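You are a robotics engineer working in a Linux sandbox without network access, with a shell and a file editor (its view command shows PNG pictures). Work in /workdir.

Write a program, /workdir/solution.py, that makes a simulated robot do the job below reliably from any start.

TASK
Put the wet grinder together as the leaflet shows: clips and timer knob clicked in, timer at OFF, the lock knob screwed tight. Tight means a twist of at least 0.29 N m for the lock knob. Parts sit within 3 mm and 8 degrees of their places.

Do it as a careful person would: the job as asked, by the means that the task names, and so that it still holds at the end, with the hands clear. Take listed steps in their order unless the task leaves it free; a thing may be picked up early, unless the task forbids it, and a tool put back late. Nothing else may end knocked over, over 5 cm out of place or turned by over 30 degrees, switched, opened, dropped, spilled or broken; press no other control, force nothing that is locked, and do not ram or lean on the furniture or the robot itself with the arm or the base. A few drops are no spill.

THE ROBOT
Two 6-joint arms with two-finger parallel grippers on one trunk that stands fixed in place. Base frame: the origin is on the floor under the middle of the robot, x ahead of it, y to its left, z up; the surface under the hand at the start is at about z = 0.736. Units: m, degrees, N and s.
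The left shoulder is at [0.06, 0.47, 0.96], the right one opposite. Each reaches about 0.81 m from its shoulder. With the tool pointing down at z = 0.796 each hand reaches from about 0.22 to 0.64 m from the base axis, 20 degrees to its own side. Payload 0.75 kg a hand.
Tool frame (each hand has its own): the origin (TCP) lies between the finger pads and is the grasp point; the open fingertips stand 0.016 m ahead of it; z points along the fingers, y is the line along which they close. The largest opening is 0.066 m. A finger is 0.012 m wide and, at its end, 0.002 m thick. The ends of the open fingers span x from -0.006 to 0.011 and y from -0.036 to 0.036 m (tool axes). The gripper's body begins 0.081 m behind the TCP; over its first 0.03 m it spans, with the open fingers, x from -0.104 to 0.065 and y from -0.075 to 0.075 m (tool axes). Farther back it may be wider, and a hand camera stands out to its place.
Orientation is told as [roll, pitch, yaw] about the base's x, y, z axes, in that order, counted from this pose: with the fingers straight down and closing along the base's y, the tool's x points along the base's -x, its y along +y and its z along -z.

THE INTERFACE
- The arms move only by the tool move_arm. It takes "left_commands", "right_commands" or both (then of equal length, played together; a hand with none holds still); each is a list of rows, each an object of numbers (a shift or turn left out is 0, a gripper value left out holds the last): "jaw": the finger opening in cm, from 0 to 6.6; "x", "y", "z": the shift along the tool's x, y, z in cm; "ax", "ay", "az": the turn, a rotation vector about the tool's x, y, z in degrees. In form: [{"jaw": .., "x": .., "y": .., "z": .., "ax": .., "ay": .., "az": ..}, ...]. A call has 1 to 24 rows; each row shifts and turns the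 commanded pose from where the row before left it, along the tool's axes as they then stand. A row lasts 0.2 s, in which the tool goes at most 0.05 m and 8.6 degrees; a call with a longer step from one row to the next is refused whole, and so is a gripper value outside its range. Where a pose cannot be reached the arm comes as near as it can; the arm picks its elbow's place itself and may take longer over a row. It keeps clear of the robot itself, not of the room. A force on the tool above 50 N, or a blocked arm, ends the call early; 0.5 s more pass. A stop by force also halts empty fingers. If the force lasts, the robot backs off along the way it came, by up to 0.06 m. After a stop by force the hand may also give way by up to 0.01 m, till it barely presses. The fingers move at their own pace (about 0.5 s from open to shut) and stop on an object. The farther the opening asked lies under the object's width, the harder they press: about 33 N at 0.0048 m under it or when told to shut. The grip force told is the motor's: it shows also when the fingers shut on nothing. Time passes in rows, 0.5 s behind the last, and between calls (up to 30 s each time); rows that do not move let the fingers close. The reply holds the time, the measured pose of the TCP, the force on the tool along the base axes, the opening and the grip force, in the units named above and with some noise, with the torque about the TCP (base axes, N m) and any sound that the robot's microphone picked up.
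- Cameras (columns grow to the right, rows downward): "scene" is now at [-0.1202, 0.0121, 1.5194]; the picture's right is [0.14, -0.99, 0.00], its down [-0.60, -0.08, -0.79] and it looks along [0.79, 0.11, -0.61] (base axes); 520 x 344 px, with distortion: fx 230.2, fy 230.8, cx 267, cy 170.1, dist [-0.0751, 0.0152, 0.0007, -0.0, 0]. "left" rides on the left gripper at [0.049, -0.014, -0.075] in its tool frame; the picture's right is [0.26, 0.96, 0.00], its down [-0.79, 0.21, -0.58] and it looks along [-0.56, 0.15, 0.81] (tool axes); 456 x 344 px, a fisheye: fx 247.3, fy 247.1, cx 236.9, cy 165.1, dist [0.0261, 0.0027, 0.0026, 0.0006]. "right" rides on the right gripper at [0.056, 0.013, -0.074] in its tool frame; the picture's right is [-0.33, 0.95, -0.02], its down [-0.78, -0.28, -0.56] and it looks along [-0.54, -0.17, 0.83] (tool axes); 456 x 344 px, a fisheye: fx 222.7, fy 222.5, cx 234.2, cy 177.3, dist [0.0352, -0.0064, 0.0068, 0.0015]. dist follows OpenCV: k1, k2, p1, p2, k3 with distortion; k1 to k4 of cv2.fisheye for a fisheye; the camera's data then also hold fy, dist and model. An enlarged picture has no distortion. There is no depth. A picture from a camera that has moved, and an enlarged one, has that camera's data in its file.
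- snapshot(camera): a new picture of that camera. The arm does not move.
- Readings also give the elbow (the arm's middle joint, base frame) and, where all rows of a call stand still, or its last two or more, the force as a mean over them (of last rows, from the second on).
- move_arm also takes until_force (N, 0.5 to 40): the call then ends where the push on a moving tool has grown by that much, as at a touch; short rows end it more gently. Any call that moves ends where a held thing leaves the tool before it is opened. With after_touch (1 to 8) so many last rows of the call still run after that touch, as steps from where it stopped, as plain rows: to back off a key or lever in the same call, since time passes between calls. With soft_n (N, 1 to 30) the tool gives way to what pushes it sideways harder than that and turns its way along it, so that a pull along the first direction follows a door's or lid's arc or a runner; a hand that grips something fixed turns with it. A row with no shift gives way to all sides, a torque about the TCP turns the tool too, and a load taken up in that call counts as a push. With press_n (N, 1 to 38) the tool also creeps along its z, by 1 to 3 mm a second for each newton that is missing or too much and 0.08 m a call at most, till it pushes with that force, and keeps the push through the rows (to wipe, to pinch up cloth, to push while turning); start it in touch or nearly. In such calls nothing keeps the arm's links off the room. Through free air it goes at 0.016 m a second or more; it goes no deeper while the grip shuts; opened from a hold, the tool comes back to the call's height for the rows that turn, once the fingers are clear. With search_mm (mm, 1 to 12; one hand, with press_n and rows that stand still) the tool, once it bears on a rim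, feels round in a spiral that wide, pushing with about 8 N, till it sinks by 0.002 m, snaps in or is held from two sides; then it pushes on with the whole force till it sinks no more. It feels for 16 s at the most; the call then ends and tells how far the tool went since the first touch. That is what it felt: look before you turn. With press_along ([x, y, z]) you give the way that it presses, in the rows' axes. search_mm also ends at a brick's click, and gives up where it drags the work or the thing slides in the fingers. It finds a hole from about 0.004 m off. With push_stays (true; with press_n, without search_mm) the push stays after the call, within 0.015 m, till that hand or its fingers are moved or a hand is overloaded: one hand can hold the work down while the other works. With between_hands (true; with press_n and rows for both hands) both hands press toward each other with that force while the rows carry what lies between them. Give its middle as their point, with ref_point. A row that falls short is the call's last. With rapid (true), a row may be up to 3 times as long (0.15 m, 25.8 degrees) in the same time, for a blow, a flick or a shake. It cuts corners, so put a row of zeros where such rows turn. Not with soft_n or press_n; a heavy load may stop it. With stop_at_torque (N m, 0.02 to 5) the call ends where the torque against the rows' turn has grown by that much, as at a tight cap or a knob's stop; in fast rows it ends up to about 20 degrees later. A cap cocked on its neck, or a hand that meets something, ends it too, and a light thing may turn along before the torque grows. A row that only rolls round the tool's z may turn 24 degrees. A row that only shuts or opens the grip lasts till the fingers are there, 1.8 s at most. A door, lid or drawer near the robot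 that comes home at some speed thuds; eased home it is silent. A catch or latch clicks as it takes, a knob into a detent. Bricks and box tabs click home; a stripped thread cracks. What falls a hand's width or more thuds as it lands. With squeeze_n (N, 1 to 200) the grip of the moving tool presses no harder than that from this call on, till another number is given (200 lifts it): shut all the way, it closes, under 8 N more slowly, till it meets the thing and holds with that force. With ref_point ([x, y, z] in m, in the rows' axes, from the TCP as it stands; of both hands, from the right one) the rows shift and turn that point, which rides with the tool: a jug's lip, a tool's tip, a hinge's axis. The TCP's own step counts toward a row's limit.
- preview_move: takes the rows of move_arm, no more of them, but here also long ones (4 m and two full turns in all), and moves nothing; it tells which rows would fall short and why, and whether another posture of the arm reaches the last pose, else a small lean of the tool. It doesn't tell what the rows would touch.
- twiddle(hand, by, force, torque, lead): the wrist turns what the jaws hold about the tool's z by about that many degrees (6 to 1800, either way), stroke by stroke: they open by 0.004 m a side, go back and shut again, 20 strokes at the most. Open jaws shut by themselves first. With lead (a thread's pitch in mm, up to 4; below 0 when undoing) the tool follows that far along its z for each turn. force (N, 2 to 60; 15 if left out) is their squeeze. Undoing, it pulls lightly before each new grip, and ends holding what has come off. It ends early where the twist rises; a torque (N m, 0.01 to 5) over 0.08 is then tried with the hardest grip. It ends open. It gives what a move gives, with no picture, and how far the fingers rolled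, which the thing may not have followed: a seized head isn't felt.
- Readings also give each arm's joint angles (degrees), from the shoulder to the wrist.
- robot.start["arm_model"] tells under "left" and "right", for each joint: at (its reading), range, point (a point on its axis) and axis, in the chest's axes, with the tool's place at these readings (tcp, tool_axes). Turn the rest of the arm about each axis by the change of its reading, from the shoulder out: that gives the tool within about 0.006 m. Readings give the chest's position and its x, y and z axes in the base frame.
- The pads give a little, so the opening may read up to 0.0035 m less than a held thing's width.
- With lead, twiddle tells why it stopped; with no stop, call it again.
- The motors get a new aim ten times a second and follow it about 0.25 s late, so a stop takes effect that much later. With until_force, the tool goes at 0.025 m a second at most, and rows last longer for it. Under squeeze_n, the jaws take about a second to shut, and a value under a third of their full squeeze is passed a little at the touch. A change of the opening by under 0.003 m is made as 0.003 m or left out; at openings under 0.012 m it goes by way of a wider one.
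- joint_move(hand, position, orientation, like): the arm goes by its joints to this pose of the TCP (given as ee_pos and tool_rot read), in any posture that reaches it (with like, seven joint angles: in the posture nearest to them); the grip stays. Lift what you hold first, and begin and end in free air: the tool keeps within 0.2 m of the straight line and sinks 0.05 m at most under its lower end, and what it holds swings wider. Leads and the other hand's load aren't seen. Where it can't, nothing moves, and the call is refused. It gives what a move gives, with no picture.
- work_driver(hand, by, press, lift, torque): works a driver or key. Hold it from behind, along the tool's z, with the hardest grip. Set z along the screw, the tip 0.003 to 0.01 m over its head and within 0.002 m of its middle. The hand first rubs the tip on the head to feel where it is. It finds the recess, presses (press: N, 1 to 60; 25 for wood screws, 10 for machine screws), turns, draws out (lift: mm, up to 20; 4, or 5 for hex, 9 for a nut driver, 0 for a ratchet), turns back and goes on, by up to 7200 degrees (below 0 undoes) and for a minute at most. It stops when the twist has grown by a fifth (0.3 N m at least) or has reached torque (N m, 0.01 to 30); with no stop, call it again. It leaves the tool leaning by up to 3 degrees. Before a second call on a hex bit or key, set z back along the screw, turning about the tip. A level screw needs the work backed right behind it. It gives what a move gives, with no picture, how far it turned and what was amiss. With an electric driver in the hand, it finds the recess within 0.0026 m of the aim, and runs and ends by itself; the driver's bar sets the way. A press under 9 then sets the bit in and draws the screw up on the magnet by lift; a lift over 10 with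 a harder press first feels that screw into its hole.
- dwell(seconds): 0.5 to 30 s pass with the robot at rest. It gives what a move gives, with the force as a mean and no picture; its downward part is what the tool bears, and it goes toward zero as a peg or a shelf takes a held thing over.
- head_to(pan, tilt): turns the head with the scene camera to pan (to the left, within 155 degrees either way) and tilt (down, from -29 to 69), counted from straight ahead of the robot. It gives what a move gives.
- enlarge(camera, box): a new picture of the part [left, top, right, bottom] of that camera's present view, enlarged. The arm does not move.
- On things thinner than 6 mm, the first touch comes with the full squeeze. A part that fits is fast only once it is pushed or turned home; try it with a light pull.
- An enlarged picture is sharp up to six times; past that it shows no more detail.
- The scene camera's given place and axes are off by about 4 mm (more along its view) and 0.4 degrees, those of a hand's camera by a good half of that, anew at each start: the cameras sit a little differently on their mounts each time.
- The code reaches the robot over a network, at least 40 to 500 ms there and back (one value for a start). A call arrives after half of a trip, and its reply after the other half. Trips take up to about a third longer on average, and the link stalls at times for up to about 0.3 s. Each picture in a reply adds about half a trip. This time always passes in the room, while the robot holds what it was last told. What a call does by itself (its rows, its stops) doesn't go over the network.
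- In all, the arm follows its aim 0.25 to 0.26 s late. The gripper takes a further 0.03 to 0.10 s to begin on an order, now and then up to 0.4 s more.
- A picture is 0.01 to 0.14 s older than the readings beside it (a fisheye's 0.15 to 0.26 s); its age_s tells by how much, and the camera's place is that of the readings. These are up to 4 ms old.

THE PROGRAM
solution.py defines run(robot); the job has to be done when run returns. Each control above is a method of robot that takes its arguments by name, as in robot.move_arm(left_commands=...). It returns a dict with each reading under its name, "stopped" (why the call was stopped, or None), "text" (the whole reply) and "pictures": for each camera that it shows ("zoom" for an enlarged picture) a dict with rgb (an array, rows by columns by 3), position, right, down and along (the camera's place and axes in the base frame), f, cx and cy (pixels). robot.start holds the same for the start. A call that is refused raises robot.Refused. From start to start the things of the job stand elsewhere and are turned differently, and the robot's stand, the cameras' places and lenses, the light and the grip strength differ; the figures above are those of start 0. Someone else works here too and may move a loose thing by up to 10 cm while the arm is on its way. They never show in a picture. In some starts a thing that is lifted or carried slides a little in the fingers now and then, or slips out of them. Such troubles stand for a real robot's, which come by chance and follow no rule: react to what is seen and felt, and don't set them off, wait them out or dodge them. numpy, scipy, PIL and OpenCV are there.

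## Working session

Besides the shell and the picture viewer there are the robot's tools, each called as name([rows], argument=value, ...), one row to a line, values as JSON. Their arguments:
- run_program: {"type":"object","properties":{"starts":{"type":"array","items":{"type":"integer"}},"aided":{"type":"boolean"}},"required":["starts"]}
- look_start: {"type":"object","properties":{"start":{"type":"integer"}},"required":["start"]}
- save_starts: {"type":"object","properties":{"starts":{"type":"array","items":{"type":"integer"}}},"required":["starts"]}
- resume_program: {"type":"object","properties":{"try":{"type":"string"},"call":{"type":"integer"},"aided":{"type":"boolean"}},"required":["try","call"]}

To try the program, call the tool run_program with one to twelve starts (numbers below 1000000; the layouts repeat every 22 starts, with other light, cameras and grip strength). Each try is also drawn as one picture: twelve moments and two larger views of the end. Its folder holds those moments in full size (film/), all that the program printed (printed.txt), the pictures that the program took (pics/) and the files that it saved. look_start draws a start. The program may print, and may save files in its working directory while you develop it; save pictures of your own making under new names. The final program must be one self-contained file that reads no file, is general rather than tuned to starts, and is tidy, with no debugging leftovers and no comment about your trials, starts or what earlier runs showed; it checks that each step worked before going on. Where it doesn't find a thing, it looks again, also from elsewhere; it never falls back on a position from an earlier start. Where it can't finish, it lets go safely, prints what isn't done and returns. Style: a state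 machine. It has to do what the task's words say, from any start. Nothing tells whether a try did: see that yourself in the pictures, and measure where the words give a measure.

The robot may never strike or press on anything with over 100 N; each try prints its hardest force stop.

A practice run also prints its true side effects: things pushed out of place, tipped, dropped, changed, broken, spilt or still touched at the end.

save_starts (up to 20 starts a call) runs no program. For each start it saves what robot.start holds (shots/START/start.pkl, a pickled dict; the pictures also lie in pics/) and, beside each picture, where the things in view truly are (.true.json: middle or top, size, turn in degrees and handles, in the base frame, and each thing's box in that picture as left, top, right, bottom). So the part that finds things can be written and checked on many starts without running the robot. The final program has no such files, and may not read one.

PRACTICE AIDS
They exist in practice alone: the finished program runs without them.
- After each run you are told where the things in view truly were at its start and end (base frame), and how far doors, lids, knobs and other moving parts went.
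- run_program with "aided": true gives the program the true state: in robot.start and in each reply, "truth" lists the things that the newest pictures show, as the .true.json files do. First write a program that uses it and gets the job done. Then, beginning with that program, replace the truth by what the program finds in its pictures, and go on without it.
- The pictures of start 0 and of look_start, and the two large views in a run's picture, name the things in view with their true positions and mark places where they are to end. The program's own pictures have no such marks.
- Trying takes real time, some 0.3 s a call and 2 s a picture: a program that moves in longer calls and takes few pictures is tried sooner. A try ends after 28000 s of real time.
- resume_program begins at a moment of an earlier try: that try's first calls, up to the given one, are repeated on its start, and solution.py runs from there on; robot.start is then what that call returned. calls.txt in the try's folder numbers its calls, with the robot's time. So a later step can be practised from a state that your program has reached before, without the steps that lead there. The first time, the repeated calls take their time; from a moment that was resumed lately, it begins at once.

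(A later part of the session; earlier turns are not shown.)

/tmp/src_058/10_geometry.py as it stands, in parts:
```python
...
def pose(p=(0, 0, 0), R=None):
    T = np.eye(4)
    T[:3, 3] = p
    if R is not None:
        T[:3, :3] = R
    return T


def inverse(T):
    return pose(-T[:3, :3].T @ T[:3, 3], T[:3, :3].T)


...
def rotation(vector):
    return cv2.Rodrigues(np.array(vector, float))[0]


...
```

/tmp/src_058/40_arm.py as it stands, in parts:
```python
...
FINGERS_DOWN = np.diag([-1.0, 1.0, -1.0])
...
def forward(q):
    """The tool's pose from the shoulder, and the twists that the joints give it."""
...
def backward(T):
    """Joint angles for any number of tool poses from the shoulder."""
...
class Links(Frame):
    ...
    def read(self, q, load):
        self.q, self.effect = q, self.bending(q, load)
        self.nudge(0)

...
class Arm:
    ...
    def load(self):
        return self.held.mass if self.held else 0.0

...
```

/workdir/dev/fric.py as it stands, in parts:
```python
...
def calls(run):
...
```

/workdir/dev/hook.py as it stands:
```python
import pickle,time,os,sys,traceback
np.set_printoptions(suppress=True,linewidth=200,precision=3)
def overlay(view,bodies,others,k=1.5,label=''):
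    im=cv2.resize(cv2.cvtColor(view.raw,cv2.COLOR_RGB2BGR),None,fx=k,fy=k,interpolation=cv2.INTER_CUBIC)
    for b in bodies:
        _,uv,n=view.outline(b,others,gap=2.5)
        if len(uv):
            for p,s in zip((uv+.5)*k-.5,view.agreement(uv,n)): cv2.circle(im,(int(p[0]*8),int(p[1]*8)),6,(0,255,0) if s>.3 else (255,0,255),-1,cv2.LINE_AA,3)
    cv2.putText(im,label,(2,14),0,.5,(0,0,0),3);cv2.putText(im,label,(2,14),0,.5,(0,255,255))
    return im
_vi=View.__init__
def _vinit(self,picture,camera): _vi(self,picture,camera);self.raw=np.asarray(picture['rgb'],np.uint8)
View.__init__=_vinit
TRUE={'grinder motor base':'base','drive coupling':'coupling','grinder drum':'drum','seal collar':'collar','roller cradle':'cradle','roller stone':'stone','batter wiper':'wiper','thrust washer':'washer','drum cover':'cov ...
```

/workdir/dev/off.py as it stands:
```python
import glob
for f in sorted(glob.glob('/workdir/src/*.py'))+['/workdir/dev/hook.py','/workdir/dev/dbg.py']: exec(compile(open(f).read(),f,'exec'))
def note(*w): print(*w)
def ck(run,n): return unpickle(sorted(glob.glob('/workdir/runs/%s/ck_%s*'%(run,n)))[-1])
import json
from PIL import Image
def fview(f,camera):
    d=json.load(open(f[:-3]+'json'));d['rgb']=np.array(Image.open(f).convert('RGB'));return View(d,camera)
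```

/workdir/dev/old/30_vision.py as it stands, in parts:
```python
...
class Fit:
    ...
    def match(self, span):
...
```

View /tmp/m.png

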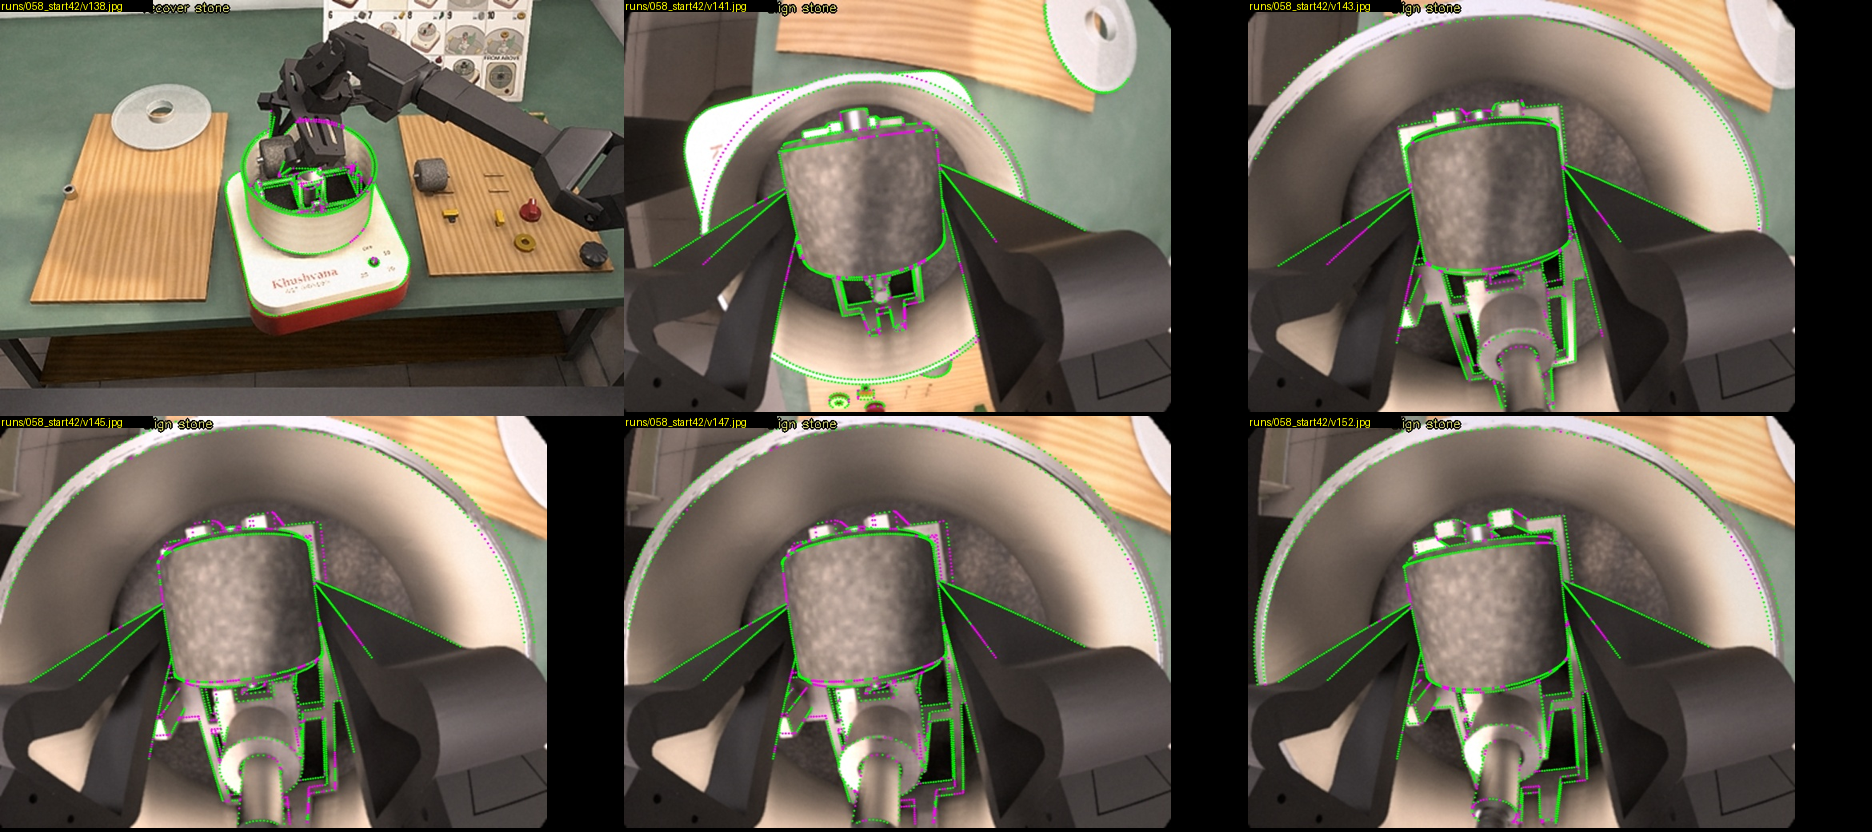

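```bash
cd /workdir && python tools/rows.py 058_start42 135 136 137 140 142 144
```

```text
135 from [ 7.4 39.5 90.1 34.4 36.1 69.1] [0.5772, -0.3357, 0.7848] [5.1, -0.6, 7.3]
   1 [ 7.7 35.8 87.5 31.7 38.9 72.3] [ 0.592 -0.332  0.829]
   2 [ 7.8 35.7 84.3 27.7 44.4 77.3] [ 0.591 -0.332  0.841]
   3 [ 8.  38.8 80.7 24.7 50.1 81.4] [ 0.584 -0.332  0.824]
   4 [ 8.  39.  78.8 23.4 53.  83.2] [ 0.584 -0.332  0.83 ]
 to [ 7.8 39.5 80.3 23.6 52.4 82.6] [0.5772, -0.3356, 0.8176] [-21.1, -3.0, -1.9] 
136 from [ 7.8 39.5 80.3 23.6 52.4 82.6] [0.5772, -0.3356, 0.8176] [-21.1, -3.0, -1.9]
   1 [ 8.  37.5 77.3 22.3 55.6 84.4] [ 0.587 -0.333  0.85 ]
   2 [ 8.1 37.5 73.4 20.6 61.7 87.3] [ 0.586 -0.333  0.867]
   3 [ 8.2 37.5 68.6 19.1 68.7 90.2] [ 0.585 -0.332  0.89 ]
   4 [ 8.3 37.4 64.  18.2 74.9 92.4] [ 0.584 -0.332  0.913]
   5 [ 8.4 37.4 59.5 17.7 80.5 94.2] [ 0.583 -0.333  0.936]
   6 [ 8.4 37.4 55.1 17.4 85.6 95.8] [ 0.582 -0.333  0.958]
   7 [ 8.4 39.1 50.6 17.3 90.3 97.2] [ 0.581 -0.333  0.966]
   8 [ 8.4 39.2 46.1 17.3 94.5 98.4] [ 0.58  -0.333  0.989]
   9 [10.4 36.1 44.4 17.1 94.9 99.8] [ 0.576 -0.316  1.026]
   10 [ 12.9  36.1  43.5  16.7  93.9 101.3] [ 0.575 -0.293  1.031]
   11 [ 15.3  36.1  42.6  16.4  93.3 102.7] [ 0.571 -0.271  1.036]
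   12 [ 17.8  36.1  41.8  16.1  92.7 104.1] [ 0.566 -0.25   1.041]
   13 [ 20.2  36.1  40.9  15.7  92.1 105.6] [ 0.561 -0.228  1.046]
   14 [ 22.6  36.1  40.1  15.4  91.5 107. ] [ 0.554 -0.207  1.051]
   15 [ 25.   36.1  39.2  15.   90.9 108.4] [ 0.547 -0.186  1.056]
   16 [ 27.3  36.1  38.4  14.7  90.3 109.7] [ 0.538 -0.166  1.061]
   17 [ 29.6  36.1  37.5  14.4  89.8 111.1] [ 0.529 -0.146  1.066]
   18 [ 32.   36.1  36.7  14.1  89.2 112.5] [ 0.519 -0.126  1.072]
   19 [ 34.3  36.1  35.9  13.8  88.6 113.8] [ 0.508 -0.107  1.077]
   20 [ 36.6  36.1  35.1  13.4  88.1 115.2] [ 0.497 -0.089  1.082]
   21 [ 38.8  36.1  34.3  13.1  87.5 116.5] [ 0.484 -0.071  1.088]
   22 [ 41.1  36.1  33.5  12.8  87.  117.8] [ 0.471 -0.053  1.093]
   23 [ 43.3  36.1  32.7  12.5  86.4 119.1] [ 0.457 -0.036  1.099]
   24 [ 45.5  36.1  31.9  12.2  85.9 120.4] [ 0.443 -0.02   1.104]
 to [ 45.6  39.3  33.2  11.8  86.  120.4] [0.447, -0.0172, 1.0631] [-3.1, -3.5, -14.1] 
137 from [ 45.6  39.3  33.2  11.8  86.  120.4] [0.447, -0.0172, 1.0631] [-3.1, -3.5, -14.1]
   1 [ 47.8  36.1  31.1  11.9  85.3 121.7] [ 0.428 -0.004  1.11 ]
   2 [ 48.4  36.1  30.9  11.8  85.2 122.1] [0.423 0.    1.112]
   3 [ 48.4  38.1  31.9  11.8  84.1 122.1] [0.428 0.006 1.086]
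   4 [ 48.4  40.7  31.7  11.8  83.6 122.1] [0.432 0.011 1.06 ]
   5 [ 48.4  42.9  31.7  11.8  81.5 122.1] [0.439 0.018 1.041]
   6 [ 48.4  45.1  31.7  11.8  79.3 122.1] [0.446 0.025 1.02 ]
   7 [ 48.4  46.8  32.5  11.8  76.7 122. ] [0.451 0.031 0.999]
   8 [ 48.4  42.4  38.1  12.5  72.3 120.7] [0.449 0.031 1.017]
   9 [ 48.4  42.1  40.4  12.6  70.4 120.3] [0.449 0.031 1.008]
   10 [ 48.4  42.1  40.4  12.6  70.4 120.3] [0.449 0.031 1.008]
 to [ 48.4  47.1  40.8  12.1  70.6 120.4] [0.451, 0.0294, 0.9495] [0.2, 1.0, -1.7] row 10 (right hand): the force on the tool passed
140 from [ 48.4  47.1  40.7  12.1  70.9 120.4] [0.4506, 0.029, 0.9499] [2.6, 2.1, -4.2]
   1 [ 48.4  43.   39.5  12.1  70.9 120.5] [0.452 0.031 1.003]
   2 [ 48.2  42.6  39.2  12.5  71.1 120.8] [0.453 0.03  1.01 ]
   3 [ 48.1  42.4  39.   12.5  71.2 120.9] [0.452 0.03  1.013]
   4 [ 48.1  42.4  39.   12.5  71.2 120.9] [0.452 0.03  1.013]
 to [ 48.3  47.1  39.8  12.2  71.2 120.9] [0.4516, 0.0302, 0.9558] [28.4, 31.4, -2.7] 
142 from [ 48.3  47.1  39.8  12.2  71.2 120.9] [0.4516, 0.0302, 0.9558] [28.4, 31.4, -2.7]
   1 [ 48.4  44.2  40.3  12.4  70.3 120.6] [0.452 0.032 0.986]
   2 [ 48.6  46.4  40.7  12.3  69.7 120.4] [0.451 0.034 0.96 ]
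   3 [ 48.6  46.5  43.1  12.7  67.3 119.8] [0.451 0.035 0.946]
   4 [ 48.6  46.6  45.4  12.9  64.9 119.3] [0.451 0.035 0.933]
   5 [ 48.6  46.7  46.5  13.   63.7 119.1] [0.451 0.035 0.926]
   6 [ 48.6  46.7  46.5  13.   63.7 119.1] [0.451 0.035 0.926]
 to [ 48.7  50.8  45.7  12.2  64.3 118.9] [0.4506, 0.0312, 0.8846] [17.5, 18.4, 13.2] 
144 from [ 48.7  50.8  45.7  12.2  64.3 118.9] [0.4506, 0.0312, 0.8846] [17.5, 18.4, 13.2]
   1 [ 48.6  46.7  43.   11.8  66.2 119.5] [0.455 0.035 0.945]
   2 [ 48.6  46.7  39.9  11.6  69.6 120.1] [0.454 0.034 0.961]
   3 [ 48.6  50.1  36.   11.3  73.4 120.9] [0.453 0.033 0.944]
   4 [ 48.6  50.7  31.1  11.2  77.6 121.6] [0.452 0.033 0.964]
   5 [ 48.6  48.5  30.3  11.2  78.5 121.8] [0.451 0.031 0.992]
   6 [ 48.6  47.2  27.9  11.1  80.1 122.1] [0.45 0.03 1.02]
   7 [ 48.6  46.7  27.7  11.2  80.3 122.1] [0.45  0.03  1.027]
   8 [ 47.6  50.   28.7  14.4  79.7 121.1] [0.452 0.032 0.986]
   9 [ 46.3  50.1  29.1  18.5  79.5 120.1] [0.453 0.031 0.987]
   10 [ 46.1  51.2  30.1  19.1  78.8 119.8] [0.453 0.032 0.971]
   11 [ 46.1  46.9  35.6  19.4  74.3 118.3] [0.453 0.032 0.987]
   12 [ 46.1  46.7  39.1  19.7  71.2 117.3] [0.454 0.032 0.971]
   13 [ 46.1  49.9  40.8  19.9  69.6 116.8] [0.454 0.032 0.927]
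   14 [ 46.1  49.9  40.8  19.9  69.6 116.8] [0.454 0.032 0.927]
 to [ 46.4  53.1  41.6  19.5  69.  116.3] [0.4507, 0.0302, 0.8868] [-8.0, -8.1, 2.3] 
```

```bash
cd /workdir && cat > tools/lag.py <<'E'
# lag.py RUN a b : aim against reading at the end of every call
import sys
exec(open('/workdir/dev/off.py').read())
L=pickle.load(open('/workdir/runs/%s/calls.pkl'%sys.argv[1],'rb'));aim={};last={}
a,b=int(sys.argv[2]),int(sys.argv[3])
for n,k,kw,r in L:
    if k not in('joint_move','move_arm'): continue
    s=kw.get('hand') or ('left' if 'left_commands' in kw else 'right');sg=1 if s=='left' else -1;root=pose((.06,sg*.47,.96))
    Q=np.array(r[s+'_joint angles'])[[0,1,3,4,5,6]]*[-sg,1,1,-sg,1,-sg]
    if k=='joint_move': aim[s]=pose(kw['position'],Rotation.from_euler('xyz',kw['orientation'],degrees=True).as_matrix()@FINGERS_DOWN)
    elif s in aim:
        for w in kw[s+'_commands']: aim[s]=aim[s]@pose([w.get(c,0)/100 for c in 'xyz'],rotation(np.radians([w.get('a'+c,0) for c in 'xyz'])))
    if a<=n<=b and s in aim:
        A=np.degrees(backward(inverse(root)@aim[s]))
        print(n,k[:5],s[0],'q',Q[1:3],'moved',(Q-last.get(s,Q))[1:3].round(1),'lag',(Q-A)[1:3].round(1),'F',r[s+'_contact_force'],'w',r[s+'_gripper_width'],'STOP' if r['stopped'] else '')
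    last[s]=Q
E
python tools/lag.py 058_start42 120 194; python - <<'E'
import pickle
L=pickle.load(open('/workdir/runs/058_start42/calls.pkl','rb'))
for n,k,kw,r in L:
    if n in(137,139): print(n,k,kw if n==139 else '',r['text'][:500])
E
```

```text
120 move_ r q [34.5 57.6] moved [-15.9   1.5] lag [0.4 0.1] F [3.2, 4.1, 6.3] w 0.0231 
122 move_ r q [34.7 58.1] moved [0.2 0.5] lag [ 0.3 -0.1] F [2.4, 3.4, 6.1] w 0.0231 
123 move_ r q [36.  63.3] moved [1.3 5.2] lag [ 0.4 -0.3] F [5.6, 7.1, 6.0] w 0.0231 
124 move_ r q [37.5 67. ] moved [1.5 3.7] lag [ 0.2 -0.7] F [5.0, 10.1, 13.8] w 0.0231 
125 move_ r q [37.5 67. ] moved [0. 0.] lag [1.7 0.5] F [8.2, 12.7, 1.9] w 0.0231 
126 move_ r q [37.5 67. ] moved [0. 0.] lag [1.6 0.4] F [-2.8, -2.8, -2.0] w 0.0311 
127 move_ r q [35.9 63.1] moved [-1.6 -3.9] lag [3.  0.9] F [-0.4, -0.6, -9.9] w 0.0311 
129 move_ r q [34.4 89.4] moved [-1.5 26.3] lag [0.1 0. ] F [3.4, -0.9, 5.8] w 0.066 
130 move_ r q [34.4 89.4] moved [0. 0.] lag [0.1 0. ] F [3.9, -0.7, 5.8] w 0.066 
132 move_ r q [35.4 89.6] moved [1.  0.2] lag [ 0.1 -0.1] F [3.7, -0.2, 6.3] w 0.066 
133 move_ r q [39.4 90.1] moved [4.  0.5] lag [ 0.1 -0. ] F [4.4, -0.6, 6.2] w 0.066 
134 move_ r q [39.5 90.1] moved [0.1 0. ] lag [ 0.2 -0. ] F [5.1, -0.6, 7.3] w 0.0536 
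135 move_ r q [39.5 80.3] moved [ 0.  -9.8] lag [0.5 1.5] F [-21.1, -3.0, -1.9] w 0.0536 
136 move_ r q [39.3 33.2] moved [ -0.2 -47.1] lag [3.2 1.3] F [-3.1, -3.5, -14.1] w 0.0536 
137 move_ r q [47.1 40.8] moved [7.8 7.6] lag [5.  0.4] F [0.2, 1.0, -1.7] w 0.0536 STOP
139 joint r q [47.1 40.7] moved [ 0.  -0.1] lag [2.3 0.5] F [2.6, 2.1, -4.2] w 0.0536 
140 move_ r q [47.1 39.8] moved [ 0.  -0.9] lag [4.7 0.8] F [28.4, 31.4, -2.7] w 0.0536 
142 move_ r q [50.8 45.7] moved [3.7 5.9] lag [ 4.1 -0.8] F [17.5, 18.4, 13.2] w 0.0536 
144 move_ r q [53.1 41.6] moved [ 2.3 -4.1] lag [3.2 0.8] F [-8.0, -8.1, 2.3] w 0.0534 
146 move_ r q [55.4 37.2] moved [ 2.3 -4.4] lag [6.5 0.7] F [28.9, 30.8, 0.5] w 0.0534 
148 move_ r q [58.1 31.9] moved [ 2.7 -5.3] lag [3.7 0.6] F [20.1, 21.2, 13.2] w 0.0534 
149 move_ r q [59.5 28.8] moved [ 1.4 -3.1] lag [3.4 1.3] F [-17.8, -19.4, -0.9] w 0.0534 
150 move_ r q [59.3 28.2] moved [-0.2 -0.6] lag [3.3 0.9] F [1.5, 2.8, -1.4] w 0.0534 STOP
153 joint r q [59.1 27.7] moved [-0.2 -0.5] lag [2.6 0.3] F [-19.6, -19.2, -10.7] w 0.0534 
154 move_ r q [59.2 27.7] moved [0.1 0. ] lag [3.7 1.2] F [5.3, 5.8, -1.6] w 0.0534 STOP
157 joint r q [59.1 27.2] moved [-0.1 -0.5] lag [2.6 0.2] F [-17.2, -18.0, -11.4] w 0.0534 
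158 move_ r q [59.2 27. ] moved [ 0.1 -0.2] lag [ 3.9 -0.2] F [-9.2, -8.1, -5.5] w 0.0534 STOP
160 joint r q [59.1 26.9] moved [-0.1 -0.1] lag [2.7 0.7] F [-16.1, -14.3, -13.7] w 0.0534 
161 move_ r q [59.2 27.1] moved [0.1 0.2] lag [ 4.2 -7.8] F [-1.1, -1.2, -2.3] w 0.0534 STOP
163 joint r q [59.4 26.3] moved [ 0.2 -0.8] lag [ 3.  -0.1] F [6.8, 8.0, -5.2] w 0.0534 
164 move_ r q [59.5 27.3] moved [0.1 1. ] lag [ 6.  -6.9] F [-3.4, -1.9, -3.7] w 0.0534 STOP
166 joint r q [59.4 26.7] moved [-0.1 -0.6] lag [2.7 0.1] F [-18.6, -17.9, -11.8] w 0.0534 
167 move_ r q [59.5 28.2] moved [0.1 1.5] lag [ 2.9 -9.4] F [10.4, 10.5, 0.0] w 0.0534 STOP
169 joint r q [59.4 27.1] moved [-0.1 -1.1] lag [ 2.6 -0.4] F [-21.2, -19.5, -9.7] w 0.0534 
170 move_ r q [59.5 27.7] moved [0.1 0.6] lag [ 4.2 -8.8] F [4.8, 5.2, -1.9] w 0.0534 STOP
172 joint r q [59.7 27.2] moved [ 0.2 -0.5] lag [3.  0.2] F [-10.5, -10.6, -10.9] w 0.0534 
173 move_ r q [59.8 28.1] moved [0.1 0.9] lag [ 5.4 -7.7] F [6.6, 7.0, -0.6] w 0.0534 STOP
175 joint r q [59.7 27.1] moved [-0.1 -1. ] lag [ 2.7 -0.3] F [-20.6, -20.8, -10.2] w 0.0534 
176 move_ r q [59.7 27.6] moved [0.  0.5] lag [ 3.2 -9.2] F [-24.7, -24.6, -7.2] w 0.0532 STOP
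178 joint r q [59.7 27.3] moved [ 0.  -0.3] lag [2.7 0.4] F [-17.6, -16.0, -12.0] w 0.0532 
179 move_ r q [59.8 28.1] moved [0.1 0.8] lag [ 5.2 -7.4] F [10.1, 11.5, 1.0] w 0.0532 STOP
181 joint r q [59.7 27.3] moved [-0.1 -0.8] lag [ 2.7 -0.1] F [-18.8, -18.7, -9.7] w 0.0532 
182 move_ r q [59.8 28. ] moved [0.1 0.7] lag [ 5.1 -7.6] F [9.5, 11.2, 0.0] w 0.0532 STOP
184 joint r q [59.7 26.9] moved [-0.1 -1.1] lag [ 2.7 -0.3] F [-20.8, -19.2, -10.2] w 0.0532 
185 move_ r q [59.8 28. ] moved [0.1 1.1] lag [ 5.1 -7.6] F [-9.7, -9.4, -3.6] w 0.0532 STOP
187 joint r q [59.7 27.8] moved [-0.1 -0.2] lag [2.7 0.6] F [-13.1, -14.2, -10.2] w 0.0532 
188 move_ r q [59.8 27.4] moved [ 0.1 -0.4] lag [ 5.1 -8.1] F [9.4, 9.5, 1.1] w 0.0532 STOP
189 joint r q [59.6 26.1] moved [-0.2 -1.3] lag [ 2.6 -0.5] F [-21.7, -20.0, -8.5] w 0.0532 
190 move_ r q [59.7 25.9] moved [ 0.1 -0.2] lag [ 2.7 -0.7] F [10.0, 11.7, -1.7] w 0.0532 
191 move_ r q [59.8 27. ] moved [0.1 1.1] lag [2.8 0.4] F [25.1, 27.1, 2.0] w 0.0602 
192 move_ r q [-32.5 115.2] moved [-92.3  88.2] lag [ 1.2 -0.3] F [10.5, 3.5, 6.7] w 0.0602 
193 move_ r q [-32.5 115.3] moved [0.  0.1] lag [ 1.2 -0.2] F [11.9, 3.3, 6.3] w 0.0602 
194 joint r q [-32.  115.5] moved [0.5 0.2] lag [-0.2 -0.3] F [-0.6, 2.2, 6.3] w 0.0602 
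137 move_arm  time_s: 312.7
left_ee_pos: [0.2489, 0.4342, 1.0809]
left_tool_rot: [-2.6, 0.9, 2.8]
left_contact_force: [-1.5, -0.1, 0.2]
left_moment: [-0.06, 0.09, 0.01]
left_gripper_width: 0.0303
left_grip_force: 0.0
left_joint angles: [8.0, -31.3, 0.0, 114.9, 2.7, 96.8, 11.0]
left_elbow: [-0.044, 0.4851, 1.2471]
right_ee_pos: [0.451, 0.0294, 0.9495]
right_tool_rot: [12.6, 21.2, -71.6]
right_contact_force: [0.2, 1.0, -1.7]
right_moment: [0.17, -0.2, -0.07]
right_gripper_width: 0.0536
right_grip_force: 33.1
ri
139 joint_move {'hand': 'right', 'position': [0.45227836625253665, 0.03090932704722671, 0.9797980780244677], 'orientation': [15.476360980912764, 22.726195095114175, -70.44462525303436], 'like': [48.379513452103815, 44.79811177603827, 0.0, 40.15404786666736, 12.09504952550406, 70.5206238103424, 120.3922268677082]} time_s: 315.4
left_ee_pos: [0.2489, 0.4342, 1.0809]
left_tool_rot: [-2.6, 0.9, 2.8]
left_contact_force: [-0.6, -0.6, -1.6]
left_moment: [-0.02, 0.06, 0.0]
left_gripper_width: 0.0303
left_grip_force: 0.0
left_joint angles: [8.0, -31.3, 0.0, 114.9, 2.7, 96.8, 11.0]
left_elbow: [-0.044, 0.4851, 1.2471]
right_ee_pos: [0.4506, 0.029, 0.9499]
right_tool_rot: [12.4, 21.1, -71.6]
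right_contact_force: [2.6, 2.1, -4.2]
right_moment: [-0.28, 0.26, 0.04]
right_gripper_width: 0.0536
right_grip_force: 33.6
ri
```

```bash
cd /workdir && python - <<'E'
import re
s=open('tools/lag.py').read()
s=s.replace("'F',r[s+'_contact_force'],","'tau',(t:=(np.r_[r[s+'_contact_force'],r[s+'_moment']]@forward(np.radians(Q))[1])[1:3]).round(1),'rest',((Q-A)[1:3]+t/4.6).round(1),")
open('tools/lag.py','w').write(s)
E
python tools/lag.py 058_start42 122 194 | head -34; python tools/lag.py 058_start42 186 194
```

```text
122 move_ r q [34.7 58.1] moved [0.2 0.5] lag [ 0.3 -0.1] tau [-3.2 -2.7] rest [-0.4 -0.7] w 0.0231 
123 move_ r q [36.  63.3] moved [1.3 5.2] lag [ 0.4 -0.3] tau [-3.4 -4. ] rest [-0.3 -1.2] w 0.0231 
124 move_ r q [37.5 67. ] moved [1.5 3.7] lag [ 0.2 -0.7] tau [-8.4 -7.5] rest [-1.7 -2.3] w 0.0231 
125 move_ r q [37.5 67. ] moved [0. 0.] lag [1.7 0.5] tau [-1.4 -4. ] rest [ 1.4 -0.4] w 0.0231 
126 move_ r q [37.5 67. ] moved [0. 0.] lag [1.6 0.4] tau [1.  1.3] rest [1.8 0.7] w 0.0311 
127 move_ r q [35.9 63.1] moved [-1.6 -3.9] lag [3.  0.9] tau [5.6 3.6] rest [4.2 1.6] w 0.0311 
129 move_ r q [34.4 89.4] moved [-1.5 26.3] lag [0.1 0. ] tau [-3.1 -2.6] rest [-0.6 -0.5] w 0.066 
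130 move_ r q [34.4 89.4] moved [0. 0.] lag [0.1 0. ] tau [-3.1 -2.7] rest [-0.6 -0.5] w 0.066 
132 move_ r q [35.4 89.6] moved [1.  0.2] lag [ 0.1 -0.1] tau [-3.5 -2.8] rest [-0.6 -0.7] w 0.066 
133 move_ r q [39.4 90.1] moved [4.  0.5] lag [ 0.1 -0. ] tau [-3.6 -3. ] rest [-0.7 -0.7] w 0.066 
134 move_ r q [39.5 90.1] moved [0.1 0. ] lag [ 0.2 -0. ] tau [-4.3 -3.6] rest [-0.7 -0.8] w 0.0536 
135 move_ r q [39.5 80.3] moved [ 0.  -9.8] lag [0.5 1.5] tau [3.6 7.3] rest [1.3 3.1] w 0.0536 
136 move_ r q [39.3 33.2] moved [ -0.2 -47.1] lag [3.2 1.3] tau [8.  5.6] rest [4.9 2.5] w 0.0536 
137 move_ r q [47.1 40.8] moved [7.8 7.6] lag [5.  0.4] tau [0.8 0.2] rest [5.2 0.4] w 0.0536 STOP
139 joint r q [47.1 40.7] moved [ 0.  -0.1] lag [2.3 0.5] tau [3.  1.4] rest [3.  0.8] w 0.0536 
140 move_ r q [47.1 39.8] moved [ 0.  -0.9] lag [4.7 0.8] tau [ 2.  -5.5] rest [ 5.2 -0.4] w 0.0536 
142 move_ r q [50.8 45.7] moved [3.7 5.9] lag [ 4.1 -0.8] tau [-9.6 -9.7] rest [ 2.  -2.9] w 0.0536 
144 move_ r q [53.1 41.6] moved [ 2.3 -4.1] lag [3.2 0.8] tau [-0.7  1.4] rest [3.  1.1] w 0.0534 
146 move_ r q [55.4 37.2] moved [ 2.3 -4.4] lag [6.5 0.7] tau [-2.9 -7.9] rest [ 5.9 -1. ] w 0.0534 
148 move_ r q [58.1 31.9] moved [ 2.7 -5.3] lag [3.7 0.6] tau [-10.   -9.4] rest [ 1.5 -1.4] w 0.0534 
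149 move_ r q [59.5 28.8] moved [ 1.4 -3.1] lag [3.4 1.3] tau [2.3 4.7] rest [3.9 2.3] w 0.0534 
150 move_ r q [59.3 28.2] moved [-0.2 -0.6] lag [3.3 0.9] tau [0.8 0.1] rest [3.5 0.9] w 0.0534 STOP
153 joint r q [59.1 27.7] moved [-0.2 -0.5] lag [2.6 0.3] tau [8.1 7.8] rest [4.3 2. ] w 0.0534 
154 move_ r q [59.2 27.7] moved [0.1 0. ] lag [3.7 1.2] tau [ 0.7 -0.6] rest [3.9 1.1] w 0.0534 STOP
157 joint r q [59.1 27.2] moved [-0.1 -0.5] lag [2.6 0.2] tau [8.3 7.6] rest [4.5 1.9] w 0.0534 
158 move_ r q [59.2 27. ] moved [ 0.1 -0.2] lag [ 3.9 -0.2] tau [4.3 3.9] rest [4.8 0.7] w 0.0534 STOP
160 joint r q [59.1 26.9] moved [-0.1 -0.1] lag [2.7 0.7] tau [9.4 7.7] rest [4.8 2.3] w 0.0534 
161 move_ r q [59.2 27.1] moved [0.1 0.2] lag [ 4.2 -7.8] tau [1.8 1.3] rest [ 4.6 -7.5] w 0.0534 STOP
163 joint r q [59.4 26.3] moved [ 0.2 -0.8] lag [ 3.  -0.1] tau [2.7 0.1] rest [ 3.6 -0.1] w 0.0534 
164 move_ r q [59.5 27.3] moved [0.1 1. ] lag [ 6.  -6.9] tau [2.7 2. ] rest [ 6.6 -6.5] w 0.0534 STOP
166 joint r q [59.4 26.7] moved [-0.1 -0.6] lag [2.7 0.1] tau [8.6 7.8] rest [4.5 1.8] w 0.0534 
167 move_ r q [59.5 28.2] moved [0.1 1.5] lag [ 2.9 -9.4] tau [-0.7 -2.2] rest [ 2.7 -9.9] w 0.0534 STOP
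169 joint r q [59.4 27.1] moved [-0.1 -1.1] lag [ 2.6 -0.4] tau [7.6 7.7] rest [4.3 1.3] w 0.0534 
170 move_ r q [59.5 27.7] moved [0.1 0.6] lag [ 4.2 -8.8] tau [ 1.  -0.3] rest [ 4.4 -8.9] w 0.0534 STOP
187 joint r q [59.7 27.8] moved [-0.1 -0.2] lag [2.7 0.6] tau [7.3 6.3] rest [4.3 1.9] w 0.0532 
188 move_ r q [59.8 27.4] moved [ 0.1 -0.4] lag [ 5.1 -8.1] tau [-1.2 -2.3] rest [ 4.9 -8.6] w 0.0532 STOP
189 joint r q [59.6 26.1] moved [-0.2 -1.3] lag [ 2.6 -0.5] tau [6.7 7.2] rest [4.1 1. ] w 0.0532 
190 move_ r q [59.7 25.9] moved [ 0.1 -0.2] lag [ 2.7 -0.7] tau [ 0.4 -1.6] rest [ 2.8 -1.1] w 0.0532 
191 move_ r q [59.8 27. ] moved [0.1 1.1] lag [2.8 0.4] tau [-3.3 -6.4] rest [ 2.1 -1. ] w 0.0602 
192 move_ r q [-32.5 115.2] moved [-92.3  88.2] lag [ 1.2 -0.3] tau [-0.3 -4.2] rest [ 1.1 -1.2] w 0.0602 
193 move_ r q [-32.5 115.3] moved [0.  0.1] lag [ 1.2 -0.2] tau [-0.1 -4.3] rest [ 1.1 -1.1] w 0.0602 
194 joint r q [-32.  115.5] moved [0.5 0.2] lag [-0.2 -0.3] tau [-1.2 -1.8] rest [-0.4 -0.7] w 0.0602 
```

```bash
cd /workdir && python tools/lag.py 058_start42 0 119 | grep -B2 joint | cut -c1-80 | head -40; echo; python tools/lag.py 057_start18 92 135 | cut -c1-70,105-
```

```text
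1 joint l q [-30.4 115.1] moved [0. 0.] lag [ 1.1 -0.1] tau [-0.1 -3.3] rest [ 1
2 joint r q [-30.2 115. ] moved [0. 0.] lag [ 1.3 -0.2] tau [-0.2 -4. ] rest [ 1
--
18 move_ l q [43.5 35.9] moved [ 35.5 -73.1] lag [0.2 0.2] tau [-3.2 -2.2] rest 
20 move_ l q [-31.2 114.7] moved [-74.7  78.8] lag [1. 0.] tau [-0.2 -3.3] rest 
21 joint l q [-31.2 114.7] moved [0. 0.] lag [-0.1  0. ] tau [-0.7 -1. ] rest [-
--
66 move_ r q [36.6 79.4] moved [-3.2 -1.4] lag [3.2 0.5] tau [5.3 3.6] rest [4.4
68 move_ r q [-31.9 115.8] moved [-68.5  36.4] lag [ 1.3 -0.3] tau [-0.1 -4.1] r
69 joint r q [-32.  115.8] moved [-0.1  0. ] lag [-0.2  0.2] tau [-0.4 -0.4] res
--
93 move_ l q [-17.5 102.7] moved [-56.9  36.5] lag [ 1.5 -0. ] tau [-0.2 -4.1] r
94 move_ l q [-31.3 114.9] moved [-13.8  12.2] lag [ 1.1 -0.1] tau [-0.1 -3.5] r
95 joint l q [-31.3 114.9] moved [0. 0.] lag [-0.1  0.3] tau [-0.1  0.2] rest [-

92 joint l q [30.3 64.7] moved [0. 0.] lag [3.5 1.4] tau [10.1  8.8] r
93 move_ l q [33.5 56. ] moved [ 3.2 -8.7] lag [1.7 1.3] tau [7.4 9.2]
94 move_ l q [30.2 64.9] moved [-3.3  8.9] lag [-5.6 -3.5] tau [2.5 4.
95 joint l q [30.2 64.8] moved [ 0.  -0.1] lag [1.6 0.3] tau [1.4 0.1]
96 move_ l q [30.2 64.8] moved [0. 0.] lag [1.6 0.3] tau [ 0.1 -0.6] r
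97 move_ l q [30.  58.8] moved [-0.2 -6. ] lag [2.7 1.1] tau [6.5 4.6]
99 move_ l q [30.1 53.6] moved [ 0.1 -5.2] lag [0.3 2.1] tau [5.  9.8]
101 move_ l q [29.3 52.9] moved [-0.8 -0.7] lag [ 49.8 -49.3] tau [4.3STOP
102 move_ l q [29.5 52.7] moved [ 0.2 -0.2] lag [ 50.  -49.5] tau [4.9
103 joint l q [29.5 52.7] moved [0. 0.] lag [1.5 0.5] tau [1.6 2.1] re
104 move_ l q [28.1 50.7] moved [-1.4 -2. ] lag [ 48.4 -51. ] tau [3.8STOP
105 move_ l q [28.2 50.7] moved [0.1 0. ] lag [ 48.5 -51. ] tau [-0.4 
106 joint l q [28.2 50.7] moved [0. 0.] lag [1.6 0.5] tau [-1.6 -3.7] 
107 move_ l q [-22.9 106.3] moved [-51.1  55.6] lag [ 1.5 -0.1] tau [-1 
108 move_ l q [-29.9 114.2] moved [-7.   7.9] lag [ 1.5 -0.3] tau [ 0.
109 joint l q [-29.9 114.4] moved [0.  0.2] lag [ 0.2 -0.1] tau [-0.9 
117 move_ r q [15.8 78.2] moved [ 48.  -37.9] lag [-0.   0.3] tau [1.6
122 move_ r q [-32.5 115.5] moved [-48.3  37.3] lag [ 0.7 -0.6] tau [-7 
123 joint r q [-32.3 115.9] moved [0.2 0.4] lag [-0.2 -0.2] tau [-1.1 
124 move_ l q [19.5 76.7] moved [ 49.4 -37.7] lag [0.1 1.1] tau [2.1 6
131 move_ l q [ -0.7 104.2] moved [-20.2  27.5] lag [1.9 0.2] tau [-0.
```

```bash
cd /workdir && python - <<'E'
import pickle,glob,re,collections
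L=pickle.load(open('/workdir/runs/058_start42/calls.pkl','rb'))
for n,k,kw,r in L:
    if n in(140,142): print(n,k,r['text'][560:])
C=collections.Counter();ex={}
for f in sorted(glob.glob('/workdir/runs/05[0-9]*/calls.pkl')):
    for n,k,kw,r in pickle.load(open(f,'rb')):
        for l in r['text'].splitlines():
            if not re.match(r'(left_|right_|time_s|chest|head pan)',l):
                key=re.sub(r'[-\d.]+','#',l)[:260];C[key]+=1;ex.setdefault(key,[]).append(f.split('/')[3][:3]+f.split('start')[1].split('/')[0].rjust(3,'_')+':%d'%n)
for k,c in C.most_common(40): print(c,k,ex[k][:8] if c<60 else '')
E
```

```text
140 move_arm .9]
right_elbow: [0.233, -0.2762, 1.1211]
right joints allow a turn about the tool's z of: [50.0, -290.0]
chest position: [0.0002, -0.0001, 0.9601]
chest axes: [[1.0, 0.0, -0.0001], [0.0, 1.0, 0.0], [0.0001, 0.0, 1.0]]
head pan, tilt: [0.0, 47.1]
stops so far: 1, the hardest at 50 N
142 move_arm 
right_elbow: [0.2381, -0.2671, 1.1031]
right joints allow a turn about the tool's z of: [50.0, -290.0]
chest position: [-0.0001, -0.0002, 0.9601]
chest axes: [[1.0, 0.0, 0.0002], [0.0, 1.0, 0.0001], [-0.0002, -0.0001, 1.0]]
head pan, tilt: [0.0, 47.1]
stops so far: 1, the hardest at 50 N
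3433 right joints allow a turn about the tool's z of: [#, #] 
1483 stops so far: #, the hardest at # N 
1477 left joints allow a turn about the tool's z of: [#, #] 
1309 taken 
520 # times; it has an f, cx and cy of its own 
37 stopped in row # (left hand): the force on the tool passed its limit at # N (the readings are from after the stop); the commanded pose is now the measured one ['056_13:100', '056_13:102', '056_13:104', '056_15:264', '056_15:267', '056_15:270', '056_15:273', '056_15:276']
34 heard: snap ['052_26:318', '052_26:357', '054_26:359', '054_26:426', '055_26:277', '055_26:343', '056_12:219', '056_12:278']
20 stopped in row # (right hand): the force on the tool passed its limit at # N (the readings are from after the stop); the commanded pose is now the measured one ['052_26:267', '052_26:304', '054_26:297', '054_26:426', '056_14:146', '056_15:190', '058_42:137', '058_42:150']
1 stopped in row # (left hand): the held thing left the tool; the commanded pose is now the measured one ['056_13:73']
1 stopped in row # (left hand): the arm was blocked; the commanded pose is now the measured one ['057_18:182']
```

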